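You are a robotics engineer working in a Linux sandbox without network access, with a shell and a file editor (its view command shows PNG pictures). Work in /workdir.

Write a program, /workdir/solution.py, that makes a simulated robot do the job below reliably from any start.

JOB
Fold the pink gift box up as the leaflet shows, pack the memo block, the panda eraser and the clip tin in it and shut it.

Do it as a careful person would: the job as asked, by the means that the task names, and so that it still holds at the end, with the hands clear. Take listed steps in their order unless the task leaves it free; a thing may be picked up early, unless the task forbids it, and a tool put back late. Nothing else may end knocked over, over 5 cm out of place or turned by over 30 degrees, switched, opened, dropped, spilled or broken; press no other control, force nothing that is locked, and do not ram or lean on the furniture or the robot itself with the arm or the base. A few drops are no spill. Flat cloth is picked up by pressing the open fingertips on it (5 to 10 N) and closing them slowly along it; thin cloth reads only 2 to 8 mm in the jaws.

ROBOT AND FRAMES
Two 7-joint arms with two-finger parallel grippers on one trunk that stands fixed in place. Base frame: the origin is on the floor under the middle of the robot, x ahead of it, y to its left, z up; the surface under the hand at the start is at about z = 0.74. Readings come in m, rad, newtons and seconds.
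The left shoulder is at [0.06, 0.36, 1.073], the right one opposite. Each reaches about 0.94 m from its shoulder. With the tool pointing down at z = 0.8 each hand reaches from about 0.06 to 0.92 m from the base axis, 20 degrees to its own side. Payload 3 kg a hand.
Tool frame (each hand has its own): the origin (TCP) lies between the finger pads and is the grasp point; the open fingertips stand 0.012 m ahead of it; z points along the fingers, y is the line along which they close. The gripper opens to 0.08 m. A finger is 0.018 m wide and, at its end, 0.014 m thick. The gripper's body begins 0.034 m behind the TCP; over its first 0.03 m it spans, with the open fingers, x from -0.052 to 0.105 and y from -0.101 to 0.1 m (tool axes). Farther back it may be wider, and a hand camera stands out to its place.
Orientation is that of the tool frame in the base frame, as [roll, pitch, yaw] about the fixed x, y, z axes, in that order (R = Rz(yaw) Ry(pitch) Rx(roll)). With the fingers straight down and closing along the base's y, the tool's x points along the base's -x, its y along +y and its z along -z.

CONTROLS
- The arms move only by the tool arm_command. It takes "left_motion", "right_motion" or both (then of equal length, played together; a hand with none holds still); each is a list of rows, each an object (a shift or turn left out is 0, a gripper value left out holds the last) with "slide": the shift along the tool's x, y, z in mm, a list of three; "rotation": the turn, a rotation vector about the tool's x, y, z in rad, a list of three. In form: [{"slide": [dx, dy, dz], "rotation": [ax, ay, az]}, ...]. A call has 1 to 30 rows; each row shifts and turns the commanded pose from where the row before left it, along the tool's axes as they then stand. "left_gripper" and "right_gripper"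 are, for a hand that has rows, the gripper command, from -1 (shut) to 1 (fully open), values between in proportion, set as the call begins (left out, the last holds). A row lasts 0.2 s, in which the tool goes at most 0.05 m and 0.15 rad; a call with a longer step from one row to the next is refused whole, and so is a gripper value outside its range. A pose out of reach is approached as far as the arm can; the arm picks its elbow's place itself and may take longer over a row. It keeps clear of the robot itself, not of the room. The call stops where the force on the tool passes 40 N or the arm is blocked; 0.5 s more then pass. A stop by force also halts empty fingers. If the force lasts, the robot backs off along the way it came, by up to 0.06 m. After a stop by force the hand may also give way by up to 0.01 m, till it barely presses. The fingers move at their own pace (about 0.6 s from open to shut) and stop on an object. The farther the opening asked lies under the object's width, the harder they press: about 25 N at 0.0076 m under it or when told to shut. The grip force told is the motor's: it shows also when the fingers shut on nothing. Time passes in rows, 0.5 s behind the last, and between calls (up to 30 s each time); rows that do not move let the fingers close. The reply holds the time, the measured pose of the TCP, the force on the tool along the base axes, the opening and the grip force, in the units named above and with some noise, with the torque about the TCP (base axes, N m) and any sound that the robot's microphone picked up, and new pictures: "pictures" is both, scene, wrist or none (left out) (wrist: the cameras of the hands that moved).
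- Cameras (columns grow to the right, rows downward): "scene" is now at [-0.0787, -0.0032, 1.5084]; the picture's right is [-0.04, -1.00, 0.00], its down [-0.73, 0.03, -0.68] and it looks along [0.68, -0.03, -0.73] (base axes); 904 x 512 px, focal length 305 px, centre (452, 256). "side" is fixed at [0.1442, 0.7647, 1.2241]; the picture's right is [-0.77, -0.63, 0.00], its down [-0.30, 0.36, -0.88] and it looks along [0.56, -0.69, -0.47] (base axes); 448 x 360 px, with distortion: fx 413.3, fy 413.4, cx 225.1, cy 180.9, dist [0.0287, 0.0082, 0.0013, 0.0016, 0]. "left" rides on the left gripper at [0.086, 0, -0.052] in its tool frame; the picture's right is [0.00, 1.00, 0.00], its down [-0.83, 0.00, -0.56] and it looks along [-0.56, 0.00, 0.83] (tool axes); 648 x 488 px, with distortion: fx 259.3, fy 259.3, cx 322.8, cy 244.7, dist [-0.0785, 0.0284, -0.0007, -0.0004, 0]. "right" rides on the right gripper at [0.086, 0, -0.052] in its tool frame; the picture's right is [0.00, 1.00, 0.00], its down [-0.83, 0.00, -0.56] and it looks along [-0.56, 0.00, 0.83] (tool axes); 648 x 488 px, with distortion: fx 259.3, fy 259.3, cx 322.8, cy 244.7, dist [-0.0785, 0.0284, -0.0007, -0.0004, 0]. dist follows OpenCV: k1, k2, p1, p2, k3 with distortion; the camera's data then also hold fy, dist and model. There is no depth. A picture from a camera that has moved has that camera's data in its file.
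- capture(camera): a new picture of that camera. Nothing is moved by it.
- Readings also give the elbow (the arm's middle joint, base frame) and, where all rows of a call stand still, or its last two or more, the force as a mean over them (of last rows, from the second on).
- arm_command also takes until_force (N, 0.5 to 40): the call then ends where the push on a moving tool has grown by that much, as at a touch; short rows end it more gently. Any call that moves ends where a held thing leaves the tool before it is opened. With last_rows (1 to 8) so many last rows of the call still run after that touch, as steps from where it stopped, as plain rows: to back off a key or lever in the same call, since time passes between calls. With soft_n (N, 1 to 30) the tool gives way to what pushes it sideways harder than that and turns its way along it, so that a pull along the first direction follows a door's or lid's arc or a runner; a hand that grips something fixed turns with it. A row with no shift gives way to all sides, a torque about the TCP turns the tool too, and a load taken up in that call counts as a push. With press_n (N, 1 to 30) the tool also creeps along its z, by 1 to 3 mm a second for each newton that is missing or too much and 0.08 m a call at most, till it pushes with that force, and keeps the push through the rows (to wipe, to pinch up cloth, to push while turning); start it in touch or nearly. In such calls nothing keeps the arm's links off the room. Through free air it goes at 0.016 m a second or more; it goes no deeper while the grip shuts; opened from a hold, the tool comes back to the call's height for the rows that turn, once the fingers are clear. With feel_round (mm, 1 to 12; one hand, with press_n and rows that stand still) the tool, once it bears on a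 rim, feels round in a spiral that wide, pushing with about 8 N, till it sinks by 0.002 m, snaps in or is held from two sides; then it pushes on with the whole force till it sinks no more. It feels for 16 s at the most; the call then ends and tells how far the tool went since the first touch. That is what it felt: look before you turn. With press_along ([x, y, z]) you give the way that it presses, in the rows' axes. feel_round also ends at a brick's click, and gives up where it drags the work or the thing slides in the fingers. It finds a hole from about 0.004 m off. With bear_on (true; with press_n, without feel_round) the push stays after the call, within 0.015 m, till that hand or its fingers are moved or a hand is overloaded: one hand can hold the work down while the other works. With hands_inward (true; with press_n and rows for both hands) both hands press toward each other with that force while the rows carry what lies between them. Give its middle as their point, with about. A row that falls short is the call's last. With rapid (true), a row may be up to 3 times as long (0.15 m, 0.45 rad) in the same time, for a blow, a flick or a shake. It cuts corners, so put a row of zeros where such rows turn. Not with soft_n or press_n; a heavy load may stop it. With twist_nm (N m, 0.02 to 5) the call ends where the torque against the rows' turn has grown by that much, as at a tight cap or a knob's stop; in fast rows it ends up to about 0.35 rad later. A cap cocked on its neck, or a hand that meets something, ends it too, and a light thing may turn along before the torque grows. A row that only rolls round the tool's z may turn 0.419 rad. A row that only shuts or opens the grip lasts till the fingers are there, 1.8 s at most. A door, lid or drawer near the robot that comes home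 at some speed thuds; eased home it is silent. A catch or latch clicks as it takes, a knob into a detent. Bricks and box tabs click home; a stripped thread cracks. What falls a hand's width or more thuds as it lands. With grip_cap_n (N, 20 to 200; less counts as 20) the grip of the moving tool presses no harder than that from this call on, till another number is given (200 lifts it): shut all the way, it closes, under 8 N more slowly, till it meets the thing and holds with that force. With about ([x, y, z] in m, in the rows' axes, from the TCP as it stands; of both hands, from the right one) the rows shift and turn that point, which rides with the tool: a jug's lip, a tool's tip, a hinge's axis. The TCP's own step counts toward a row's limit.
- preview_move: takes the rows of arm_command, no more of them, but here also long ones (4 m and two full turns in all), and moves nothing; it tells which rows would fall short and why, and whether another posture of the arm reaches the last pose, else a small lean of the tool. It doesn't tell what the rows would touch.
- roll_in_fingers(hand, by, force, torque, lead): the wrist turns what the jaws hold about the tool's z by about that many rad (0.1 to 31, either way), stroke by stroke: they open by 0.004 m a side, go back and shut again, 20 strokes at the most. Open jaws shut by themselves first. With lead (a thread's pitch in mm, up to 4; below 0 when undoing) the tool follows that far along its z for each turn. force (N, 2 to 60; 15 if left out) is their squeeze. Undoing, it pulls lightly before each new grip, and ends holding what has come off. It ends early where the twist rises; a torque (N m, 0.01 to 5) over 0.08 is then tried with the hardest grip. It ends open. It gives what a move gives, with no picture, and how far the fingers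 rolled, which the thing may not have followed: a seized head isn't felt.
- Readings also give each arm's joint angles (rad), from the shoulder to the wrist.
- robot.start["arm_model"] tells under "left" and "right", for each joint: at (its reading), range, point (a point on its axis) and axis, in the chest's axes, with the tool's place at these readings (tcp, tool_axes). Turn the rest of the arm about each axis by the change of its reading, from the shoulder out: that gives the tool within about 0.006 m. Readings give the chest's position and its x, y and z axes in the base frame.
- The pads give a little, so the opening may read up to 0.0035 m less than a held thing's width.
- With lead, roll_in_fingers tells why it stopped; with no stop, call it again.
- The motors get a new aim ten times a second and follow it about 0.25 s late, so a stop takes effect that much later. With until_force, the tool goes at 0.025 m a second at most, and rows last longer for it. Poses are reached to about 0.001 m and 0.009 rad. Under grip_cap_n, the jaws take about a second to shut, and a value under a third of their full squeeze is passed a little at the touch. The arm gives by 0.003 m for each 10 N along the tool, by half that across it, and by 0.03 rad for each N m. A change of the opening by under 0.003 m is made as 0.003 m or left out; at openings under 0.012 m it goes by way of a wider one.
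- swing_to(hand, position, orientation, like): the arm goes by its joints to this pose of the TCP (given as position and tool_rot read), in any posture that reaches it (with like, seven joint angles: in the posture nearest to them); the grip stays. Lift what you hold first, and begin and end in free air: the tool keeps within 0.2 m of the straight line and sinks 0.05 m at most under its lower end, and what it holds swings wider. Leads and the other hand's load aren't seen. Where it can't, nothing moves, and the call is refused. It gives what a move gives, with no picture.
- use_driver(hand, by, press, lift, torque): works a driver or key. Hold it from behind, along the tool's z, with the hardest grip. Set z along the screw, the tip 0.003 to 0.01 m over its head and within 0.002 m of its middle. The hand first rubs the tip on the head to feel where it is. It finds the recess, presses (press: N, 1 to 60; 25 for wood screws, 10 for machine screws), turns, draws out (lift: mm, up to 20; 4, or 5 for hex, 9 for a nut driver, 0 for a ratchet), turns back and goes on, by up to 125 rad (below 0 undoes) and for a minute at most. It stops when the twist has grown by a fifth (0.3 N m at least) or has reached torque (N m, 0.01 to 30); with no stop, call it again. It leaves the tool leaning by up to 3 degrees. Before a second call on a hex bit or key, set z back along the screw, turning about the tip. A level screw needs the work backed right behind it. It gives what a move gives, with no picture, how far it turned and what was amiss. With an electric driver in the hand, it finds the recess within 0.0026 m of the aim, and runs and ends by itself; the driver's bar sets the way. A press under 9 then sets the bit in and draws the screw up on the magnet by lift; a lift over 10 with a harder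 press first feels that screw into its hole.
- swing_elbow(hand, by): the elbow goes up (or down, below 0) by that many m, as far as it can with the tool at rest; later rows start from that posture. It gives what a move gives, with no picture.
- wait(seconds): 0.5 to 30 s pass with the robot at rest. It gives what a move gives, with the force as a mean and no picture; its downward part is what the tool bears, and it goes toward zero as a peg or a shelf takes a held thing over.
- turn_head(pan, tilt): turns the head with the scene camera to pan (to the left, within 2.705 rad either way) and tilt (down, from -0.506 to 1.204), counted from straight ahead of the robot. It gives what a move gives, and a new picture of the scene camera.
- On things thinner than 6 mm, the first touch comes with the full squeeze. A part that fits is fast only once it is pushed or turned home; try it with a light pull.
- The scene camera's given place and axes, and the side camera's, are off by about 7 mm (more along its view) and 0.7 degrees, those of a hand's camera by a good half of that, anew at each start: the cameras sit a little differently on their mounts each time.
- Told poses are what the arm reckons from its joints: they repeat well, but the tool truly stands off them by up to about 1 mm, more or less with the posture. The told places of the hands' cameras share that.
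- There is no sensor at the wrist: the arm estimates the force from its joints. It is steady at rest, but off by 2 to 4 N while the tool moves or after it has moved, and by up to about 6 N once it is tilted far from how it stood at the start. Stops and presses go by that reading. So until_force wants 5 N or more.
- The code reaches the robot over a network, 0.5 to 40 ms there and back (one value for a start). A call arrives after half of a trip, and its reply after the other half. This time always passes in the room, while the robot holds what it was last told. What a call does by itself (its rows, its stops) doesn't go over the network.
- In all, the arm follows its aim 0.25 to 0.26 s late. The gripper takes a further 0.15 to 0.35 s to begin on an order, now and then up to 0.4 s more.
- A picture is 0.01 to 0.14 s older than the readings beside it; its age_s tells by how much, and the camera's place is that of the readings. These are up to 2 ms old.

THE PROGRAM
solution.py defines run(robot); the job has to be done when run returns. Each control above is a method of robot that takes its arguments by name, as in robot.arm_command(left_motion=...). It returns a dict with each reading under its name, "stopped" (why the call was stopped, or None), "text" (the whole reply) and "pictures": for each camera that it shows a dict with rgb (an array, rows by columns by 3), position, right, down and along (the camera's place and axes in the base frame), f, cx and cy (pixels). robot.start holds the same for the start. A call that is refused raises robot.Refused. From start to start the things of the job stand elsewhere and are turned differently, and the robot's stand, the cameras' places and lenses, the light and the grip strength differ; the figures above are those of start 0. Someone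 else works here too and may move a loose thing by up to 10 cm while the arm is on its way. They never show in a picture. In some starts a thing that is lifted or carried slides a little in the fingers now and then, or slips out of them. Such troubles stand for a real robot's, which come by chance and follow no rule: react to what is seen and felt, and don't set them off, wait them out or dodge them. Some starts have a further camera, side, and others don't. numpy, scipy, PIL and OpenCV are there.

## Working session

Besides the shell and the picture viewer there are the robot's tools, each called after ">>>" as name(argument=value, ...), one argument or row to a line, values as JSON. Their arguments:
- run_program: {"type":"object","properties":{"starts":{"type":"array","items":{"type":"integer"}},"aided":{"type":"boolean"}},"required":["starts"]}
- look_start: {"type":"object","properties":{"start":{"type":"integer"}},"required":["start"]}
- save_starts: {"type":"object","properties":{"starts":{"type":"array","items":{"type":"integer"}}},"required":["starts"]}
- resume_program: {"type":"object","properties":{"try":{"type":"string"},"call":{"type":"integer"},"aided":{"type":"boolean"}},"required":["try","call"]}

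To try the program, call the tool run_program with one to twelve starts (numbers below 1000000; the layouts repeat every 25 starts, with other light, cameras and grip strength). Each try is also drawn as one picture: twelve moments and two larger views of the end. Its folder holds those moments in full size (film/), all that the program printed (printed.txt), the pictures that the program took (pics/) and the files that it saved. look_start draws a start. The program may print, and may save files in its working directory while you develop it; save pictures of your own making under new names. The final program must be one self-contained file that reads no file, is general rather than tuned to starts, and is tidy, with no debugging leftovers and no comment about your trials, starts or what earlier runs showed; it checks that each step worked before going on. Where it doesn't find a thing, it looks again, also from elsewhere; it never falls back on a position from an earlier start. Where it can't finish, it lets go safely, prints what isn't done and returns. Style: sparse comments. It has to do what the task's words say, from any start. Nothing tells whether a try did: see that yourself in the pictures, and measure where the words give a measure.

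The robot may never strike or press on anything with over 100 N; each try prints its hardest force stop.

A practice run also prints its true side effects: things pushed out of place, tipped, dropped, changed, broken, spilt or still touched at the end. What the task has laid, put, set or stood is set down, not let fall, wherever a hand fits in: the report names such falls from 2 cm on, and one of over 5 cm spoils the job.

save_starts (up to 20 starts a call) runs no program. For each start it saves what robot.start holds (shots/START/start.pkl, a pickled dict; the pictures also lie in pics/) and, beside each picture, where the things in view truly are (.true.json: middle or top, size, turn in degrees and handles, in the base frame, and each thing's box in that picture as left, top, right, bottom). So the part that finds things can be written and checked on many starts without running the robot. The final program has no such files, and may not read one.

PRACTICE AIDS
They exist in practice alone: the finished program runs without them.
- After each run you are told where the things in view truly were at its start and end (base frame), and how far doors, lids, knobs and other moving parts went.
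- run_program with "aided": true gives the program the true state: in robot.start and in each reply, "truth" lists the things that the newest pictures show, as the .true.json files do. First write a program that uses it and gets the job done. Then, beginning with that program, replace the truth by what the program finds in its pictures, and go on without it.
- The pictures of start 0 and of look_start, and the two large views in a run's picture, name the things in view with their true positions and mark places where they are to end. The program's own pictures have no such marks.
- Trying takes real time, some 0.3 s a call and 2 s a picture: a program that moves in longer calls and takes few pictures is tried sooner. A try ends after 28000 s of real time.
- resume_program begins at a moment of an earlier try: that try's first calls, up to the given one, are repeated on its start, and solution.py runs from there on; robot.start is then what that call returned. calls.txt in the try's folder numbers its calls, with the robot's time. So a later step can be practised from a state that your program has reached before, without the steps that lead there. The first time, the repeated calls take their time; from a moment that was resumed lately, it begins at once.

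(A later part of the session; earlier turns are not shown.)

```bash
cd /workdir; cat dev/job0.py dev/fold.py
```

```text
LEFT, RIGHT = ACROSS["left"], ACROSS["right"]
OTHER = {"left": "right", "right": "left"}
LOOKOUT = {"left": (vec(0, 70, 200), LEFT), "right": (vec(0, -120, 200), RIGHT)}
OVER_LID = vec(0, 280, 200), LEFT
OVER_ALL = vec(0, 240, 300), LEFT
AT_FRONT = vec(0, -190, 170), rx(20) @ RIGHT
SHOULDER, REACH = vec(60, -360), 780    # the right shoulder, and how far that hand reaches upright


class Worker:
    """Keeps track of the box, and moves the hands in its frame."""

    def __init__(self, robot):
        self.robot, self.arms = robot, Arms(robot)
        self.mounts = {camera: np.zeros(6) for camera in ("scene", *HANDS)}
        self.box, self.angles = Frame(600, 100, TABLE, 0), {}
        self.goal = self.tray = self.edge = None

    def go(self, hand, *poses, **options):
        return self.arms.move(hand, self.box, poses, **options)

    def where(self, hand):
        return self.box.into(self.arms.pose(hand)[0])

    def above(self, hand, height):
        point, rot = self.arms.aim[hand]
        point = self.box.into(point)
        return vec(point[0], point[1], max(height, point[2])), self.box.axes.T @ rot

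    def visit(self, hand, point, axes, height=110, slack=5, **options):
        """Goes up, over and down to a pose."""
        self.arms.let_up(hand)
        over = vec(point[0], point[1], max(height, point[2]))
        self.go(hand, self.above(hand, height), (over, axes), (point, axes), slack=np.inf, **options)
        if np.linalg.norm(self.where(hand) - point) > 2.5:
            self.arms.settle(hand)
            self.go(hand, (point, axes), slack=slack)

    def park(self, hand, point, axes):
        self.visit(hand, point, axes, height=min(point[2], 230), slack=np.inf, opening=80)

    def retreat(self):
        for hand in HANDS * 2:
            with contextlib.suppress(Stuck):
                self.arms.let_up(hand)
                self.go(hand, self.above(hand, 150), step=15, slack=np.inf)

    def persist(self, act, check, complaint, tries=4):
        """Does a step till a look shows that it is done."""
        for attempt in range(tries):
            try:
                act(attempt)
            except Stuck:
                self.retreat()
            try:
                if check():
                    return
            except Stuck:
                self.retreat()
        raise Failed(complaint)

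    def view(self, camera):
        return View(camera, self.robot.capture(camera=camera)["pictures"][camera], self.mounts[camera])

    def view_from(self, hand, point, axes):
        self.park(hand, point, axes)
        self.arms.wait(0.5)
        return self.view(hand)

    def fit(self, view, ranges):
        fits = [measure(view, self.box, self.angles, ranges)]
        if fits[0].share < 0.62:
            rough = self.box
            for span, swing in ((140, 36), (40, 9)):
                rough = search_box([view], rough, self.angles, span, swing)[1]
            fits.append(measure(view, rough, self.angles, ranges))
        return max(fits, key=lambda fit: fit.good * fit.share)

    def look(self, hand, ranges=None, pose=None):
        """Brings the box's place and angles up to date. Returns how far it had moved."""
        point, axes = pose or LOOKOUT[hand]
        for aside in ((0, 0, 0), (-40, 0, 50), (30, 0, 110)):
            fit = self.fit(self.view_from(hand, point + aside, axes), ranges or {})
            if fit.good:
                moved = fit.box.distance(self.box)
                self.box = fit.box
                self.angles = {name: angle for name, angle in fit.angles.items() if name in self.angles or abs(angle) > 3}
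                return moved
        raise Failed("the box can't be made out")

    def angle(self, name):
        return self.angles.get(name, 0)

    def least(self, names):
        return min(map(self.angle, names))

    def touch(self, hand, point, axes, opening):
        """Lowers the fingertips on the card. Returns whether they met it at the point's height."""
        self.visit(hand, vec(point[0], point[1], TIP + WALL + 12), axes, opening=opening)
        if self.go(hand, (point + UP * (TIP + 8), axes), step=5, until_force=9):
            self.go(hand, (point + UP * (TIP - 6), axes), step=2.5, until_force=6)
        return abs(self.where(hand)[2] - point[2] - TIP) < 7

    def secure(self, hand, point, axes, ranges=None, pose=None, newtons=24, opening=80):
        """One hand holds the card down, and the other looks whether it still lies where it was."""
        other = OTHER[hand]
        pose = pose or LOOKOUT[other]
        for _ in range(3):
            if self.box.distance(self.goal) > 60:
                self.shift() if self.angle("far") > 70 else self.lay_out()
            self.park(other, *pose)
            held = self.touch(hand, point, axes, opening)
            if held:
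                self.arms.bear_on(hand, newtons)
            if self.look(other, ranges, pose) < 14 and held:
                return
            self.park(hand, *LOOKOUT[hand])
        raise Stuck("the box doesn't stay put")

    def find_blank(self):
        views = [View(camera, self.robot.start["pictures"][camera], self.mounts[camera]) for camera in (*HANDS, "scene")]
        for lookout in ((480, 150), (600, 300), (480, 0), None):
            score, self.box = search_box(views, Frame(600, 100, TABLE, 0), {}, 400, 90)
            if score > 0.5:
                return views
            if lookout:
                self.arms.move("left", WORLD, [(vec(*lookout, TABLE + 340), ALONG)], slack=np.inf)
                views = [self.view("left"), self.view("scene")]
        raise Failed("the flat box isn't to be seen")

    def find_tray(self, views):
        rough = search_tray(sorted(views, key=lambda view: view.camera != "right"), (600, -150), 400)[1]
        for x, y in (rough.origin[:2], (600, -200), (650, -380), (720, -120)):
            lookout = vec(x - 60, min(y, self.box.origin[1] - 260), TABLE + 270)
            self.arms.move("right", WORLD, [(lookout, ALONG)], slack=np.inf)
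            self.arms.wait(0.5)
            score, self.tray = search_tray([self.view("right")], (x, y), 200)
            if score > 0.4:
                return
        raise Failed("the tray isn't to be seen")

    def find_edge(self):
        for u, v, height in ((0, 70, 200), (-60, 0, 280), (-100, 60, 330)):
            self.edge = search_edge(self.view_from("left", vec(u, v, height), rz(-self.box.yaw) @ LEFT), self.box)
            if self.edge:
                return
        raise Failed("the table's edge isn't to be seen")

    def tray_reach(self):
        return self.tray.origin[1] + (block(*TRAY) @ self.tray.axes.T)[:, 1].max()

    def calibrate(self):
        """Finds how the hand cameras sit on their mounts, from turned views of the flat box."""
        poses = {"left": ((0, 70, 200, -90), (-10, 80, 260, 0), (40, 160, 230, -115)),
                 "right": ((-10, -120, 260, 0), (20, -130, 170, 115), (0, -120, 200, 90))}
        for _ in range(3):
            back = rz(-self.box.yaw / 2)
            views = [self.view_from(hand, back @ pose[:3], back @ back @ rz(pose[3]) @ ALONG)
                     for hand in HANDS for pose in poses[hand]]
            box = search_box(views[:1], self.box, {}, 40, 9)[1]
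            for count in (1, 3, 6):
                fit = Fit(views[:count], box, {}, calibrate=HANDS, reaches=(14, 10, 6, 4, 3))
                box = fit.box
            if all(Fit([view.moved(fit.mounts)], box, {}, reaches=(3,)).share > 0.55 for view in views):
                self.box = box
                self.mounts.update(fit.mounts)
                return
            self.box = search_box(views[::-1], self.box, {}, 160, 45)[1]
        raise Failed("the views of the box don't agree")

    def lay_out(self):
        """Drags the flat box under two fingertips till it lies about square where both hands reach it."""
        def drag(attempt):
            way, swing = self.goal.origin - self.box.origin, self.goal.yaw - self.box.yaw
            way = way + V * np.clip((7 * (abs(swing) - 8) - np.linalg.norm(way)) / 2, 0, 80)     # it turns only while it slides
            if not self.touch("left", vec(0, 30, CARD), LEFT, 80):
                return
            grip = self.where("left")
            count = int(np.clip(np.linalg.norm(way) / 5, 8, 27))
            frames = [Frame(*(self.box.origin + 1.1 * way * s), self.box.yaw + np.clip(1.3 * swing, -45, 45) * s ** 1.5)
                      for s in np.r_[0, 0, np.linspace(0, 1, count)]]
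            try:
                self.arms.move("left", WORLD, [(frame.out(grip), frame.axes @ LEFT) for frame in frames], press_n=12)
            finally:
                self.arms.bearing.add("left")
                point, axes = self.arms.pose("left")
                turned = np.degrees(Rotation.from_matrix(axes @ (self.box.axes @ LEFT).T).as_rotvec()[2])
                slid = (point - self.box.out(grip)) * (1, 1, 0)
                self.box = Frame(*(self.box.origin + 0.85 * slid), self.box.yaw + 0.55 * turned)

        def lies_well():
            self.look("left")
            near_edge = vec(-SIDE - WALL, 55, 0)
            way = self.goal.out(near_edge) - self.box.out(near_edge)
            return abs(way[0]) < 18 and abs(self.goal.origin[1] - self.box.origin[1]) < 22 and abs(self.box.yaw) < 13

        self.park("right", self.box.into(self.goal.out(vec(-30, -260, 220))), rz(-self.box.yaw) @ RIGHT)
        if not lies_well():
            self.persist(drag, lies_well, "the box won't slide into reach", tries=8)

    def shift(self):
        """Slides the box to its goal by a wall that stands."""
        if self.angle("inner") > 60:
            hand, grasp, thickness = "right", (vec(0, -EAR, 28 + TIP), ALONG), 10
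        else:
            hand, grasp, thickness = "left", (vec(SIDE, 0, 24 + TIP), LEFT), CARD

        def slide(attempt):
            self.visit(hand, grasp[0] + 35 * UP, grasp[1], opening=36)
            if self.go(hand, grasp, step=5, until_force=8):
                try:
                    self.arms.grip(hand, 0)
                    if -3 < self.arms.opening(hand) - thickness < 6:
                        self.box = self.goal
                        self.go(hand, grasp, step=12)
                finally:
                    self.arms.grip(hand, 36)

        def arrived():
            self.look(hand)
            return self.box.distance(self.goal) < 12

        if self.box.distance(self.goal) > 12:
            self.park(OTHER[hand], *(OVER_LID if hand == "right" else (vec(0, -220, 200), RIGHT)))
            self.persist(slide, arrived, "the box won't slide")


def pusher(hinge, out, axes):
    """The pose for a fingertip whose leading lower edge is so far out from a crease and so high."""
    k = int(abs(axes[:, 1] @ out) > abs(axes[:, 0] @ out))
    corner = -np.sign(axes[:, k] @ out) * FINGER[k] * axes[:, k] + TIP * axes[:, 2]
    corner = corner + np.sign(-axes[2, 1 - k]) * FINGER[1 - k] * axes[:, 1 - k] * (abs(axes[2, 1 - k]) > 0.02)
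    return lambda reach, height: (hinge + out * reach + UP * height - corner, axes)


def by_finger(corner, tilt, opening):
    """The pose, closing along v, that puts the inner corner of the fingertip toward the lid at a (v, z)."""
    axes = rx(tilt) @ ALONG
    return vec(0, *corner) - opening / 2 * axes[:, 1] - TIP * axes[:, 2], axes


def on_inner(front, top, inner, tilt, opening):
    """One fingertip on the inner wall's outer face, with whichever of its corners comes first."""
    slope = front + top + inner
    leading = FINGER[1] * (slope + tilt < 180)
    corner = vec(-END, 1.5) + 1.5 * vec(-sind(slope), -cosd(slope)) - leading * vec(cosd(tilt), sind(tilt))
    for length, a in ((WALL, front), (ROLL, front + top), (32 + leading, slope)):
        corner += length * vec(-cosd(a), sind(a))
    return by_finger(corner, tilt, opening)


def by_flap(back, flap):
    """The pose that pinches the flap while the lid and the back wall lie in one plane."""
    point = vec(0, END, 1.5) + (WALL + LID) * vec(0, cosd(back), sind(back)) + 28 * vec(0, cosd(back + flap), sind(back + flap))
    return point, rx(back + flap - 90) @ ALONG


def on_lid(wall, lid, length):
    """The left fingertip on the lid's outer face; late in the arc it rolls onto its rear edge."""
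    a = wall + lid
    tilt = min(50, 195 - a)
    axes = rx(-tilt) @ LEFT
    rolled = a > 180 - tilt
    length -= 2 * FINGER[0] * rolled
    point = vec(0, END + WALL * cosd(wall) + length * cosd(a) + 1.5 * sind(a),
                1.5 + WALL * sind(wall) + length * sind(a) - 1.5 * cosd(a))
    return point - TIP * axes[:, 2] - (1 if rolled else -1) * FINGER[0] * axes[:, 0], axes


def astride(lid):
    """One left finger on the lid, the other behind the back wall."""
    axes = rx(lid - 98) @ ALONG
    length = 79 * axes[1, 1] / sind(lid) - 2
    point = vec(0, END - length * sind(lid) + 1.5 * cosd(lid), 1.5 + WALL + length * cosd(lid) + 1.5 * sind(lid))
    return point + 40 * axes[:, 1] - TIP * axes[:, 2], axes


class Folder(Worker):
    """The single strokes. A crease keeps little more than half its bend, so each is bent well past its angle."""

    def pry(self, hand, hinge, out, length, axes, angle=50):
        """Lifts a flat panel by its edge, far enough that it stays off the table."""
        tip, preload = pusher(hinge, out, axes), 5
        dip = 0.1 if out[0] < 0 else -0.7       # a push away from the robot bends the arm down by itself
        self.visit(hand, *tip(length + 7, 6), opening=0)
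        self.go(hand, tip(length + 7, -4), step=1.3, until_force=6)
        low = self.where(hand)[2] - tip(0, 0)[0][2]
        self.go(hand, tip(length + 7, low + 0.5))
        idle = self.arms.force(hand)
        self.go(hand, tip(length - 12, low + 0.5), step=2, until_force=6)
        edge = (self.where(hand) - tip(0, 0)[0]) @ out
        self.go(hand, tip(edge + 2, low + 0.5), tip(edge + 2, low + dip), tip(edge - preload, low + dip), step=1.8)
        preload += np.clip((10 - (self.arms.force(hand) - idle) @ self.box.axes @ out) / 2, 0, 2)
        self.go(hand, tip(edge - preload, low + dip + 0.4))
        for part in np.array_split(np.linspace(0, angle, 13)[1:], 3):
            self.go(hand, *[tip(edge - preload - length * (1 - cosd(a)), low + length * sind(a)) for a in part],
                    step=0.09 * length)
        self.arms.wait(1)
        self.go(hand, tip(length + 8, 0.55 * length), step=8)

    def bend(self, hand, hinge, out, length, axes, angle, dwell):
        tip, below = pusher(hinge, out, axes), 9

        def on(a):
            radius, drop = (length, below) if a <= 90 else (length - below, 0)
            return tip(radius * cosd(a) + 1.5 * sind(a) - 3, 1.5 - 1.5 * cosd(a) + radius * sind(a) - drop)

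        self.visit(hand, *tip(length + 6, on(18)[0][2] - tip(0, 0)[0][2]), opening=0)
        for part in np.array_split(np.linspace(18, angle, 18), 2):
            self.go(hand, *[on(a) for a in part], step=7)
        self.arms.wait(dwell)
        self.go(hand, on((angle + 95) / 2), on(95), tip(22, length - below), step=15)

    def tuck_ear(self, hand, side, end, axes):
        """Ploughs an ear round with one finger while the other backs the side wall."""
        def at(inward, along, z=30, opening=34):
            return vec(side * (SIDE - inward + opening / 2), end * (EAR + along + FINGER[0]), z + TIP), axes

        self.visit(hand, *at(-32, 42), opening=34)
        if not self.go(hand, at(-14, 42), at(5, 35.5, 32), at(17, 21, 33.5), at(22, 4, 33.5), at(22, -12, 32),
                       step=5, until_force=12):
            self.go(hand, at(10, 42, 34), step=5)
            raise Stuck("an ear jams")
        self.go(hand, at(20, -24, 30, 22), at(18, -38, 30, 20), step=4, opening=20)
        self.arms.wait(5)
        self.go(hand, at(19, -20, 30, 20), at(19, 12, 30, 20), step=8)

    def roll_in(self, bias):
        """One finger tips the inner wall over and down while the other keeps the front wall from falling back.

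        The front wall stays short of upright, or it would push the ears under the inner wall."""
        hand, wide = "right", 45
        front, top, inner = map(self.angle, ("front", "top", "inner"))
        lean = max(top + inner, 66)
        states = [*np.linspace((front, top, inner, 25), (88 + bias, top, inner, 32), 6),
                  *np.linspace((88 + bias, top, inner, 32), (85 + bias, lean - inner, inner, 36), 7)[1:]]
        way_in = [on_inner(*state, wide) for state in states]
        outside = way_in[0][0] - 25 * V, way_in[0][1]

        def upright(tilt, z, opening):
            slack = (3 - bias) * min(1, tilt / 20)
            return by_finger((-END - 0.7 - slack + opening * cosd(tilt), z + opening * sind(tilt)), tilt, opening)

        self.visit(hand, *outside, height=130, opening=wide)
        self.go(hand, *[pose for pose, state in zip(way_in, states) if state[:3].sum() <= 155], step=4)
        for tilt, z, opening in ((36, 22, wide), (24, 24, 40), (10, 25, 35), (0, 18, 31), (0, 6, 31)):
            if not self.go(hand, upright(tilt, z, opening), step=2.5, opening=opening, until_force=16):
                self.go(hand, upright(24, 34, wide), upright(36, 43, wide), outside, step=6, opening=wide)
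                raise Stuck("the inner wall jams")

    def pinch_front(self, tilt):
        """Squeezes the two walls together and rocks the tabs into their slots."""
        hand = "right"
        for _ in range(2):
            self.go(hand, (vec(0, -73, 6 + TIP), ALONG), step=2, opening=0)
        for a in range(5, tilt + 1, 5):
            self.go(hand, (vec(0, -END - 1.5, 8) + rx(a) @ vec(0, 10.5 - 0.28 * a, TIP), rx(a) @ ALONG), step=1)
            self.arms.wait(0.5)
        self.go(hand, (vec(0, -EAR, 7 + TIP), ALONG), step=1)
        self.arms.wait(1)
        self.go(hand, (vec(0, -76, 8 + TIP), ALONG), step=2, opening=31)
        self.arms.wait(1)

    def raise_back(self):
        """Swings the back wall up by the flap, and gives the flap its bend again on the way back."""
        hand = "left"
        point, axes = by_flap(0, 70)
        self.visit(hand, point + 20 * UP, axes, height=150, opening=40)
        self.go(hand, (point, axes), step=5)
        try:
            self.arms.grip(hand, 0)
            if self.arms.opening(hand) > 0.8:
                for part in np.array_split(np.linspace((0, 70), (94, 30), 25)[1:], 3):
                    self.go(hand, *[by_flap(*state) for state in part], step=8, slack=25)
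                self.arms.wait(4)
                self.go(hand, *[by_flap(*state) for state in np.linspace((94, 30), (42, 98), 14)[1:]], step=8, slack=25)
                self.arms.wait(2)
        finally:
            self.arms.grip(hand, 40)
        point, axes = self.above(hand, 0)
        self.go(hand, (point - 45 * axes[:, 2], axes), step=8)

    def swing_lid(self):
        hand = "left"
        self.visit(hand, *on_lid(25, 0, 215), height=260, opening=0)
        self.go(hand, on_lid(25, 0, 130))
        self.go(hand, *[on_lid(a, 0, 128 + a / 30) for a in (45, 60, 75, 90)], step=15)
        self.go(hand, *[on_lid(90, a, 131 + a / 25) for a in (10, 20, 30, 38)], step=10)
        self.go("right", (vec(0, -130, 70), rx(35) @ RIGHT), (vec(0, -170, 110), rx(45) @ RIGHT), opening=40)
        self.go(hand, *[on_lid(90, a, 133) for a in (48, 58, 65, 73)], step=6)

    def tuck(self, extra):
        """The left hand takes lid and back wall between its fingers, the right pushes the flap in."""
        def at(v, z, tilt=45):
            return vec(0, v, z), rx(tilt) @ RIGHT

        self.go("right", at(-85, 156, 35), at(-53.5, 136, 35), opening=40)
        self.go("right", at(-54, 109, 35), step=8)
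        self.go("left", self.above("left", 150))
        self.box = Frame(*self.box.out(9 * V), self.box.yaw)       # the push on the flap takes the box back so far
        point, axes = astride(70)
        self.go("left", (point + vec(0, 30, 70), axes), (point + vec(0, 5, 15), axes), opening=80)
        self.go("left", (point, axes), step=6)
        self.go("right", at(-71, 139, 35), at(-117, 154, 35), at(-108, 119), at(-99, 109))
        self.go("right", at(-98, 96), at(-95, 84), step=4)
        self.go("right", at(-90, 81), at(-84, 79), at(-76.5 + extra, 77), step=2.5)
        for lid, v, z in ((73, -77, 75), (76, -77.5, 73), (79, -78, 71)):
            self.go("right", at(v + extra, z), step=4)
            self.go("left", astride(lid), step=4)
        self.go("right", at(-95, 76), at(-170, 110), step=15)
        self.go("left", *[astride(lid) for lid in (82, 85, 88, 90, 92, 93)], step=2, until_force=12)
        self.arms.wait(3)
        point, axes = astride(90)
        self.go("left", (point + vec(0, 4, 5), axes), (point + vec(0, 4, 15), axes), (point + vec(0, 4, 100), axes), step=10)
```

```bash
cd /workdir; cat dev/pack.py dev/job1.py dev/dbg.py dev/p.py; cat dev/lg.sh dev/v.py dev/lib.py
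```

```text
class Packer(Folder):
    CARRY = WALL + 36       # the TCP's height with an item in the hand

    def __init__(self, robot):
        super().__init__(robot)
        self.items, self.source = {}, None

    def floor(self, place):
        if (np.abs(self.box.into(place.origin)[:2]) < (SIDE, END)).all():
            return TABLE + CARD
        return TRAY_FLOOR if (np.abs(self.tray.into(place.origin)[:2]) < vec(*TRAY) / 2).all() else TABLE

    def sight(self, view, name, around, span):
        score, place = search_item(view, ITEMS[name], around.origin, span, self.floor(around))
        if self.floor(place) != self.floor(around):
            score, place = search_item(view, ITEMS[name], place.origin, 10, self.floor(place))
        if score > ITEMS[name].enough:
            self.items[name] = place
            return place

    def bearing_of(self, place):
        """A place's direction from the right shoulder, and how far it lies beyond the upright hand's reach."""
        x, y = place.origin[:2] - SHOULDER
        return np.degrees(np.arctan2(y, x)), max(0, np.hypot(x, y) - REACH)

    def over(self, place, height):
        """The right hand's pose over a place, in the box's frame. It leans for far places."""
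        direction, beyond = self.bearing_of(place)
        lean = min(22, beyond / 3.1 / max(0.5, cosd(place.yaw - direction)))
        axes = rz(place.yaw - self.box.yaw) @ ry(-lean) @ ALONG
        return self.box.into(place.origin + UP * height) - 7 * axes[:, 2] * (1, 1, 0), axes

    def survey(self, name):
        """Looks for an item where it was last, then over the tray, the box and the table around."""
        middle = (self.box.origin + self.tray.origin) / 2
        spots = [self.items.get(name, self.tray).origin, self.tray.origin, self.box.origin, middle,
                 middle + 130 * U, self.tray.origin - 160 * V, middle - 130 * U, self.tray.origin + 130 * U]
        for spot in spots:
            around = Frame(*spot, 0)
            view = self.view_from("right", *self.over(Frame(*(spot - 30 * U), 0), 230))
            for other in ITEMS:
                if other in self.items and other != name:
                    self.sight(view, other, self.items[other], 60)
                elif other != name:
                    self.sight(view, other, around, 200)
            place = self.sight(view, name, around, 200)
            if place:
                return place
        raise Failed(f"the {name} isn't to be seen")

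    def clearance(self, name, place, spread):
        """The least room that the other items leave for fingers so far to either side of a place."""
        tips = [place.out(s * spread * V) for s in (1, -1)]
        return min((np.linalg.norm((tip - other.origin)[:2]) - 42 for tip in tips
                    for key, other in self.items.items() if key != name), default=50)

    def grasp_on(self, name, place):
        """The grasp, as a frame whose y the jaws close along, that leaves the fingers most room."""
        direction, beyond = self.bearing_of(place)

        def merit(grasp):
            gaps = [self.clearance(name, grasp, 42), 12]
            if self.floor(place) == TABLE + CARD:
                gaps += [(vec(SIDE - 17, END - 20) - np.abs(self.box.into(grasp.out(s * 42 * V))[:2])).min() for s in (1, -1)]
            return min(gaps) - abs(grasp.yaw - direction) * (1 + beyond) / 20

        yaws = place.yaw + 90 + max(ITEMS[name].period, 10) * np.arange(-36, 37)
        return max((Frame(*place.origin[:2], self.floor(place), yaw) for yaw in yaws if -50 <= yaw < 130), key=merit)

    def spot_for(self, name):
        """The item's place in the box, or the nearest one that is free."""
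        u, v, yaw = ITEMS[name].place
        own = self.box.out(vec(u, v, CARD))
        spots = [Frame(*self.box.out(vec(u, v, CARD)), self.box.yaw + yaw)
                 for u in (u, -42, -20, 0, 20, 42) for v in (v, -20, 0, 52 if yaw else 32)]
        return max(spots, key=lambda spot: min(self.clearance(name, spot, 36), self.clearance(name, spot, 0) - 16, 0)
                   - np.linalg.norm(spot.origin - own) / 50)

    def holding(self):
        return 44 < self.arms.opening("right") < 54

    def pick(self, name):
        """Returns whether the item hangs in the right hand."""
        hand, place = "right", self.survey(name)
        for _ in range(3):
            seen = self.sight(self.view_from(hand, *self.over(self.grasp_on(name, place), 100)), name, place, 60)
            if seen is None:
                return False
            place, steady = seen, np.linalg.norm(seen.origin - place.origin) < 12
            if steady:
                break
        self.source = grasp = self.grasp_on(name, place)
        self.go(hand, self.over(grasp, 85), self.over(grasp, TIP + 58), opening=70)
        if self.go(hand, self.over(grasp, TIP + 7), step=5, until_force=7):
            self.arms.grip(hand, 0)
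            if self.holding():
                self.go(hand, self.above(hand, self.CARRY), step=15, carrying=True)
                return self.holding()
        self.arms.grip(hand, 70)
        self.go(hand, self.above(hand, self.CARRY))
        return False

    def set_down(self, spot):
        """Lowers the load, and lets go only where it has come down to the floor. Returns whether the hand is free."""
        hand = "right"
        self.go(hand, self.above(hand, self.CARRY), self.over(spot, TABLE + self.CARRY - spot.origin[2]), step=20, carrying=True)
        if self.holding() and self.go(hand, self.over(spot, TIP + 27), step=5, until_force=6, carrying=True):
            self.go(hand, self.over(spot, TIP + 2), step=2, until_force=5, carrying=True)
        free = not self.holding() or self.where(hand)[2] < TIP + 25
        if free:
            self.arms.grip(hand, 62)
        self.go(hand, self.above(hand, self.CARRY), step=20, carrying=True)
        return free

    def packed(self, name):
        corners = np.array([self.box.into(self.items[name].out(corner)) for corner in ITEMS[name].corners])
        return (np.abs(corners[:, 0]) < 80).all() and (np.abs(corners[:, 1] - 6) < 68).all()

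    def pack(self, name):
        def act(attempt):
            if not self.holding() and self.box.distance(self.goal) > 30:
                self.shift()
                self.park("left", *OVER_ALL)
            if self.holding() or self.pick(name):
                self.look("left", pose=OVER_ALL)
                spot = self.spot_for(name)
                if self.box.distance(self.goal) < 40 and self.set_down(spot):
                    self.items[name] = spot
                else:
                    self.set_down(self.source)

        def is_in():
            if self.holding():
                return False
            self.survey(name)
            return self.packed(name)

        self.persist(act, is_in, f"the {name} isn't in the box", tries=7)


class Job(Packer):
    """The steps. Panels are pried from the table or from over its edge, never from right at the edge."""

    def prepare(self):
        self.find_tray(self.find_blank())
        self.calibrate()
        self.find_edge()
        x = self.edge + 95 if self.edge >= 450 else max(560, self.edge + 185)
        self.goal = Frame(x, max(180, self.tray_reach() + 230), TABLE, 0)
        self.lay_out()

    def fold_sides(self):
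        ranges = {side: (0, 99) for side in SIDES.values()}

        def act(attempt):
            if self.least(ranges) < 12:
                self.secure("right", vec(10, -66, CARD), rx(18) @ RIGHT)
                for s, side in SIDES.items():
                    if self.angle(side) < 12:
                        self.pry("left", vec(s * SIDE, 55, 0), s * U, WALL, LEFT)
                        self.angles[side] = 21
            self.secure("right", vec(10, -160, CARD), RIGHT, ranges)
            for s in (-1, 1):
                if self.least(ranges) >= 12 and self.angle(SIDES[s]) < 80:
                    self.bend("left", vec(s * SIDE, 0, 0), s * U, WALL, LEFT, 158, 6)
                    self.angles[SIDES[s]] = 86

        def stand():
            self.look("left", ranges)
            return self.least(ranges) >= 80

        self.persist(act, stand, "the side walls don't stand", tries=5)

    def fold_ears(self, end):
        hand, axes = ("left", LEFT) if end > 0 else ("right", rx(12) @ RIGHT)
        ears = {f"{side} {ENDS[end]} ear": s for s, side in SIDES.items()}
        x = max(560, self.edge + 45)
        self.goal = Frame(x, max(180, self.tray_reach() + 222), TABLE, -min(6, (x - 560) / 6))

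        def act(attempt):
            self.shift()
            if end > 0:
                self.secure("right", vec(10, -160, CARD), RIGHT)
            else:
                self.secure("left", vec(10, 170, CARD), LEFT)
            for ear, s in ears.items():
                if self.angle(ear) < 70:
                    self.tuck_ear(hand, s, end, axes)
                    self.angles[ear] = 91

        def stay_in():
            self.look(hand, {ear: (-12, 108) for ear in ears})
            return self.least(ears) >= 70

        self.persist(act, stay_in, "the ears don't stay in")

    def raise_front(self):
        def act(attempt):
            if self.angle("front") < 16:
                self.secure("left", vec(0, 45, CARD), rx(-12) @ ALONG, pose=(vec(0, -150, 200), RIGHT), opening=0)
                self.pry("right", vec(0, -END, 0), -V, FRONT, ALONG, 52)
                self.angles["front"] = 22
            self.secure("left", vec(10, 190, CARD), LEFT, {"front": (0, 60)}, newtons=22)
            if self.angle("front") >= 16:
                self.bend("right", vec(0, -END, 0), -V, FRONT, ALONG, 92, 2)
                self.angles.update(front=48, top=4, inner=1)

        def is_up():
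            self.look("right", {"front": (0, 75), "top": (0, 60)})
            return self.angle("front") > 38

        self.persist(act, is_up, "the front wall doesn't come up", tries=5)

    def roll_front(self):
        heard = len(self.arms.sounds)

        def clicked():
            return any("click" in sound for sound in self.arms.sounds[heard:])

        def act(attempt):
            if attempt:
                self.secure("left", vec(10, 190, CARD), LEFT, newtons=22)
            try:
                self.roll_in((0, -2, 1, -3)[attempt])
                for tilt in (15, 20, 25):
                    if not clicked():
                        self.pinch_front(tilt)
            finally:
                self.arms.grip("right", 34)
            self.go("right", self.above("right", 110), step=15)

        def locked():
            self.angles.update({"front": 89, "top": 83, "inner": 97} if clicked() else {"front": 50, "top": 50, "inner": 10})
            self.look("right", {"front": (30, 96), **({} if clicked() else {"top": (0, 90), "inner": (0, 75)})})
            return clicked() and self.angle("front") > 80

        self.persist(act, locked, "the tabs aren't in their slots")

    def fold_lid(self):
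        """Creases the wings and the flap while the lid still lies flat and can be held down."""
        y = max(80, self.tray_reach() + 110)
        furthest = min(600, SHOULDER[0] + np.sqrt(840 ** 2 - (y + 175 - SHOULDER[1]) ** 2))
        x = np.clip(furthest, self.edge + 45, self.edge + 100) if self.edge >= 445 else max(560, self.edge + 155)
        self.goal = Frame(x, y, TABLE, 0)
        wings = {f"{side} wing": s for s, side in SIDES.items()}
        hinge, axes = vec(0, END + WALL + LID, 0), rx(-10) @ LEFT

        def act(attempt):
            self.shift()
            self.secure("right", vec(np.clip(furthest - x, -25, 0), 165, CARD), rx(18) @ RIGHT, pose=OVER_LID, newtons=26, opening=30)
            for wing, s in wings.items():
                if self.angle(wing) < 12:
                    self.pry("left", vec(s * LID_SIDE, 260, 0), s * U, WING, axes)
                if self.angle(wing) < 86:
                    self.bend("left", vec(s * LID_SIDE, 260, 0), s * U, WING, axes, 154 + 3 * attempt, 5)
                    self.angles[wing] = 88
            if self.angle("flap") < 12:
                self.pry("left", hinge + 50 * U, V, FLAP, ALONG)
            if self.angle("flap") < 45:
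                self.bend("left", hinge, V, FLAP, LEFT, 98, 2)
                self.angles["flap"] = 56

        def stay_up():
            self.look("left", {name: (0, 99) for name in (*wings, "flap")}, OVER_LID)
            return self.least(wings) >= 86 and self.angle("flap") >= 45

        self.persist(act, stay_up, "the lid's wings and flap don't stay up", tries=5)

    def hold_front(self):
        self.secure("right", vec(0, -86, WALL + 4), rx(35) @ RIGHT, pose=OVER_ALL, newtons=18, opening=60)

    def fold_back(self):
        self.goal = Frame(max(self.goal.origin[0], self.edge + 102), self.goal.origin[1], TABLE, 0)

        def act(attempt):
            self.shift()
            self.hold_front()
            self.raise_back()
            self.angles.update(back=32, lid=4)

        def is_up():
            self.look("left", {"back": (0, 72), "lid": (0, 45)}, OVER_ALL)
            return self.angle("back") + self.angle("lid") / 2 > 25

        self.persist(act, is_up, "the back wall stays flat")

    def shut(self):
        self.goal = Frame(self.goal.origin[0], max(self.goal.origin[1], self.tray_reach() + 140), TABLE, 0)

        def act(attempt):
            self.shift()
            self.hold_front()
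            self.swing_lid()
            self.box = Frame(*self.box.out(-20 * V), self.box.yaw)
            self.angles.update(back=89, lid=68)
            self.look("right", {"lid": (45, 90)}, AT_FRONT)
            self.tuck((0, 3, 5, 2)[attempt])

        def stays_shut():
            self.park("left", *OVER_ALL)
            self.arms.wait(3)
            self.angles.update(back=88, lid=93, flap=86)
            self.look("right", {"lid": (0, 99)}, AT_FRONT)
            return self.angle("back") + self.angle("lid") > 174

        self.persist(act, stays_shut, "the lid doesn't stay shut")

np.set_printoptions(precision=1,suppress=True,linewidth=200)
import pickle, time as _t
LOG=open('log.txt','w')
def log(*a): print(*a,file=LOG,flush=True)
def say(*a): print(*a); log(*a)
def tname(n):
    n=n.replace('far ','right ').replace('near ','left ')
    return {'far':'right side','near':'left side','front':'front wall','back':'back wall','top':'wall top','inner':'inner wall','flap':'lid flap','right wing':'right lid wing','left wing':'left lid wing'}.get(n,n)
class Spy:
    def __init__(s,robot):
        s.r=robot; s.start=robot.start; s.Refused=robot.Refused; s.T={}; s.last={}; s.n=0; s.hard=0; s.seen=set(); s.job=None; s.upd(robot.start); s.time=0
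    def upd(s,r):
        s.now={t['name'].replace('pink gift box ',''):t for t in r.get('truth') or []}
        s.T.update(s.now); s.time=r.get('time',s.__dict__.get('time',0))
    def changed(s,n,v):
        if abs(s.last.get(n,0)-v)<0.7: return False
        s.last[n]=v; return True
    def angles(s):
        return ' '.join(''.join(w[0] for w in n.split())+'=%.0f'%t['now'] for n,t in s.now.items() if 'now' in t and s.changed(n,t['now']))
    def __getattr__(s,name):
        def call(**a):
            r=getattr(s.r,name)(**a); s.n+=1; s.upd(r)
            if name!='arm_command': log(s.n,name,a.get('camera',''),s.angles(),*re.findall('heard.*',r.get('text',''))); return r
            if 'passed its limit' in r['text']:
                s.hard+=1; say('HARD at call',s.n)
                if s.hard>6: raise SystemExit('hard stops')
            extra=' '.join(l for l in r['text'].split('\n') if not l.startswith(('time','chest','head pan','stops so')) and 'joints allow' not in l and 'still pressing' not in l and 'mean force' not in l and l.split(':')[0] not in s.start)
            if 'as much as was asked' in extra: extra='TOUCH'
            elif extra in s.seen: extra=extra[:25]
            s.seen.add(extra)
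            F=s.job.box; b=s.now.get('pink gift box')
            for h in HANDS:
                if h+'_motion' in a:
                    q=1000*vec(*r[h+'_position']); Q=Rotation.from_euler('xyz',r[h+'_tool_rot']).as_matrix(); p,R=s.job.arms.aim[h]; e=F.axes.T@(q-p); ea=np.degrees(Rotation.from_matrix(R.T@Q).magnitude())
                    log(s.n,h[0],F.into(q).round(1),'e%s'%e if abs(e).max()>1.5 else '','ea%.0f'%ea if ea>1.5 else '','F',(F.axes.T@vec(*r[h+'_force'])).round().astype(int),'w%.0f'%(1000*r[h+'_gripper_width'])+('/%.0fN'%r[h+'_gripper_force'] if r[h+'_gripper_force']>2 else ''),'|o%.0f'%np.linalg.norm(r[HANDS[h=='left']+'_force']),b and F.into(vec(*b['centre'])*1000).round().astype(int),b and '%.0f'%(b['yaw']-F.yaw),b and b['tilt'] or '',s.angles(),extra[:260])
            return r
        return call
    def true_frame(s):
        K={'pink gift box':(0,0),'right side':(91.5,0),'left side':(-91.5,0),'front wall':(0,-81.6),'back wall':(0,81.6)}
        g=lambda n:abs(s.now[n]['now'])<1 if n in s.now else False
        if g('back wall'): K['lid']=(0,130.6)
        if g('back wall') and g('lid'): K['lid flap']=(0,283.6)
        if g('front wall'): K['wall top']=(0,-130.5)
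        P=[(K[n],(t.get('pivot') or t['centre'])[:2]) for n,t in s.now.items() if n in K]
        if len(P)<2: return None
        a=np.array([p[0] for p in P],float); b=1000*np.array([p[1] for p in P])
        a0,b0=a.mean(0),b.mean(0); za=(a-a0)@[1,1j]; zb=(b-b0)@[1,1j]; yaw=np.degrees(np.angle((zb*za.conj()).sum()))
        return Frame(*(b0-rz(yaw)[:2,:2]@a0),740,yaw)
class DJob(Job):
    def __init__(s,robot):
        s.spy=Spy(robot); s.spy.job=s; super().__init__(s.spy); s.k=0
    def view(s,camera):
        v=super().view(camera); s.k+=1; t=s.spy.true_frame()
        pic={k:x for k,x in v.picture.items() if k!='rgb'}; pic['png']=cv2.imencode('.png',v.picture['rgb'])[1]
        pickle.dump(dict(camera=camera,pic=pic,mount=v.mount,box=(*s.box.origin,s.box.yaw),angles=s.angles,true=t and (*t.origin,t.yaw),truth=s.spy.now,call=s.spy.n,stage=getattr(s,'stage',''),mounts=s.mounts),open('v%03d.pkl'%s.k,'wb'))
        return v
    def fit(s,view,loose):
        f=super().fit(view,loose); t=s.spy.true_frame()
        log('FIT v%d'%s.k,view.camera,'good' if f.good else 'BAD',f.matched,'%.2f'%f.share,'at',f.box.origin[:2],'%.1f'%f.box.yaw,'doubt',f.doubt[:3],t and 'err %s %.1f'%(t.into(f.box.origin)[:2],f.box.yaw-t.yaw),' '.join('%s=%.0f(%s)'%(n,f.angles[n],s.spy.now.get(tname(n),{}).get('now')) for n in loose))
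        return f
    def sight(s,view,name,around,span):
        p=super().sight(view,name,around,span); t=s.spy.now.get(name)
        log('ITEM v%d'%s.k,name,p and p.origin[:2],t and 'true %s z%.0f tilt %s'%(vec(*t['centre'][:2])*1000,t['centre'][2]*1000,t['tilt']),p and t and 'dyaw %.0f'%((p.yaw-t['yaw']+45)%90-45)); return p
    def calibrate(s):
        super().calibrate(); t=s.spy.true_frame()
        log('CAL',s.mounts['left'].round(2).tolist(),s.mounts['right'].round(2).tolist(),t and 'err %s %.1f'%(t.into(s.box.origin)[:2],s.box.yaw-t.yaw))
    def do(s,name,*a):
        s.stage=name; log('STAGE',name,a,'call',s.spy.n,'t=%.0f'%s.spy.time); getattr(s,name)(*a); log('DONE',name,'edge',s.edge,'goal',s.goal.origin[:2],'tray',s.tray_reach())
        pickle.dump(dict(box=(*s.box.origin,s.box.yaw),angles=s.angles,mounts=s.mounts,edge=s.edge,tray=s.tray and (*s.tray.origin,s.tray.yaw),goal=s.goal and (*s.goal.origin,s.goal.yaw),bearing=s.arms.bearing,items={k:(*p.origin,p.yaw) for k,p in s.items.items()}),open('state%03d.pkl'%s.spy.n,'wb'))
    def retreat(s):
        import sys
        say('RETREAT',repr(sys.exc_info()[1])[:90],'call',s.spy.n); super().retreat()
    def restore(s,path):
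        d=pickle.load(open(path,'rb')); s.box=Frame(*d['box']); s.angles=d['angles']; s.mounts=d['mounts']; s.edge=d['edge']; s.tray=Frame(*d['tray']); s.goal=Frame(*d['goal'])
        s.arms.bearing=set(d['bearing']); s.items={k:Frame(*p) for k,p in d['items'].items()}; s.spy.n=int(path[-7:-4])

STAGES=[('prepare',),('fold_sides',),('fold_ears',1),('fold_ears',-1),('raise_front',),('roll_front',),('fold_lid',),('fold_back',),*[('pack',n) for n in ITEMS],('shut',)]
RESUME=None
def run(robot):
    j=DJob(robot); todo=STAGES
    if RESUME: j.restore('/workdir/runs/'+RESUME[0]); todo=STAGES[RESUME[1]:RESUME[2]]
    try:
        for s in todo: j.do(*s)
        say('all done t=%.0f'%j.spy.time)
    except (Failed,Stuck) as e: say('FAILED in',j.stage,e,'call',j.spy.n)
#!/bin/sh
# lg.sh run from to [width]
awk -v a=$2 -v b=$3 '{ if ($1 ~ /^[0-9]+$/) n=$1; if (n>=a && n<=b && $2!="capture" && !($2=="wait" && NF==2)) print }' /workdir/runs/*$1/log.txt | sed 's/  */ /g; s/\[ /[/g; s/ \]/]/g; s/(the readings.*//' | cut -c1-${4:-170}
import sys
exec(open('/workdir/dev/lib.py').read())
ims=[]; sc=float(sys.argv[2])
for a in sys.argv[3:]:
    run,k=a.split(':'); d=load(run,int(k)); v=d['view']
    f=Fit([v],d['box'],d['angles'],{n:6 for n in PANELS if n in d['angles'] or PANELS[n][0] in d['angles']})
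    im=draw(v,f,0,2)[-int(2*v.size[1]):]; im=cv2.resize(im,None,fx=sc/2,fy=sc/2,interpolation=cv2.INTER_AREA); cv2.putText(im,a+' %.2f'%f.share,(3,14),0,.5,(255,0,0),1); ims.append(im)
h=min(i.shape[0] for i in ims); sheet([i[:h] for i in ims],int(sys.argv[1]))
import pickle,json,glob,time
for f in ('core','shape','see'): exec(open(f'/workdir/dev/{f}.py').read())
np.set_printoptions(precision=2,suppress=True,linewidth=200)
def shot(n):
    s=pickle.load(open(f'/workdir/shots/{n}/start.pkl','rb')); T={}
    for f in glob.glob(f'/workdir/shots/{n}/pics/*.true.json'): T.update({t['name']:t for t in json.load(open(f))['things']})
    return s,T
def draw(view,fit,k=0,sc=1):
    im=cv2.resize(view.picture['rgb'][...,::-1].copy(),None,fx=sc,fy=sc,interpolation=cv2.INTER_CUBIC)
    v=view.moved(fit.mounts)
    for g in v.project(placed(fit.box,folded(fit.angles),EDGE_NAMES,EDGE_POINTS+1.5*UP)): cv2.circle(im,tuple(np.round((g+.5)*sc-.5).astype(int).tolist()),1,(255,0,0),-1)
    o=sum(len(p[0]) for p in fit.pairs[:k])
    for g,e in zip(fit.pairs[k][3],fit.miss[o:]): cv2.circle(im,tuple(np.round((g+.5)*sc-.5).astype(int).tolist()),2,(0,255,0) if abs(e)<1.5 else (0,0,255),-1)
    return cv2.rotate(im,cv2.ROTATE_180)
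def load(run,k):
    d=pickle.load(open(glob.glob(f'/workdir/runs/*{run}*/v{k:03d}.pkl')[0],'rb')); p=dict(d['pic']); p['rgb']=cv2.imdecode(p.pop('png'),1)
    d['view']=View(d['camera'],p,d['mount']); d['box']=Frame(*d['box']); d['true']=d['true'] and Frame(*d['true']); return d
def sheet(ims,cols):
    while len(ims)%cols: ims.append(ims[0]*0)
    cv2.imwrite('/workdir/pics/a.png',np.vstack([np.hstack(ims[i:i+cols]) for i in range(0,len(ims),cols)]))
```

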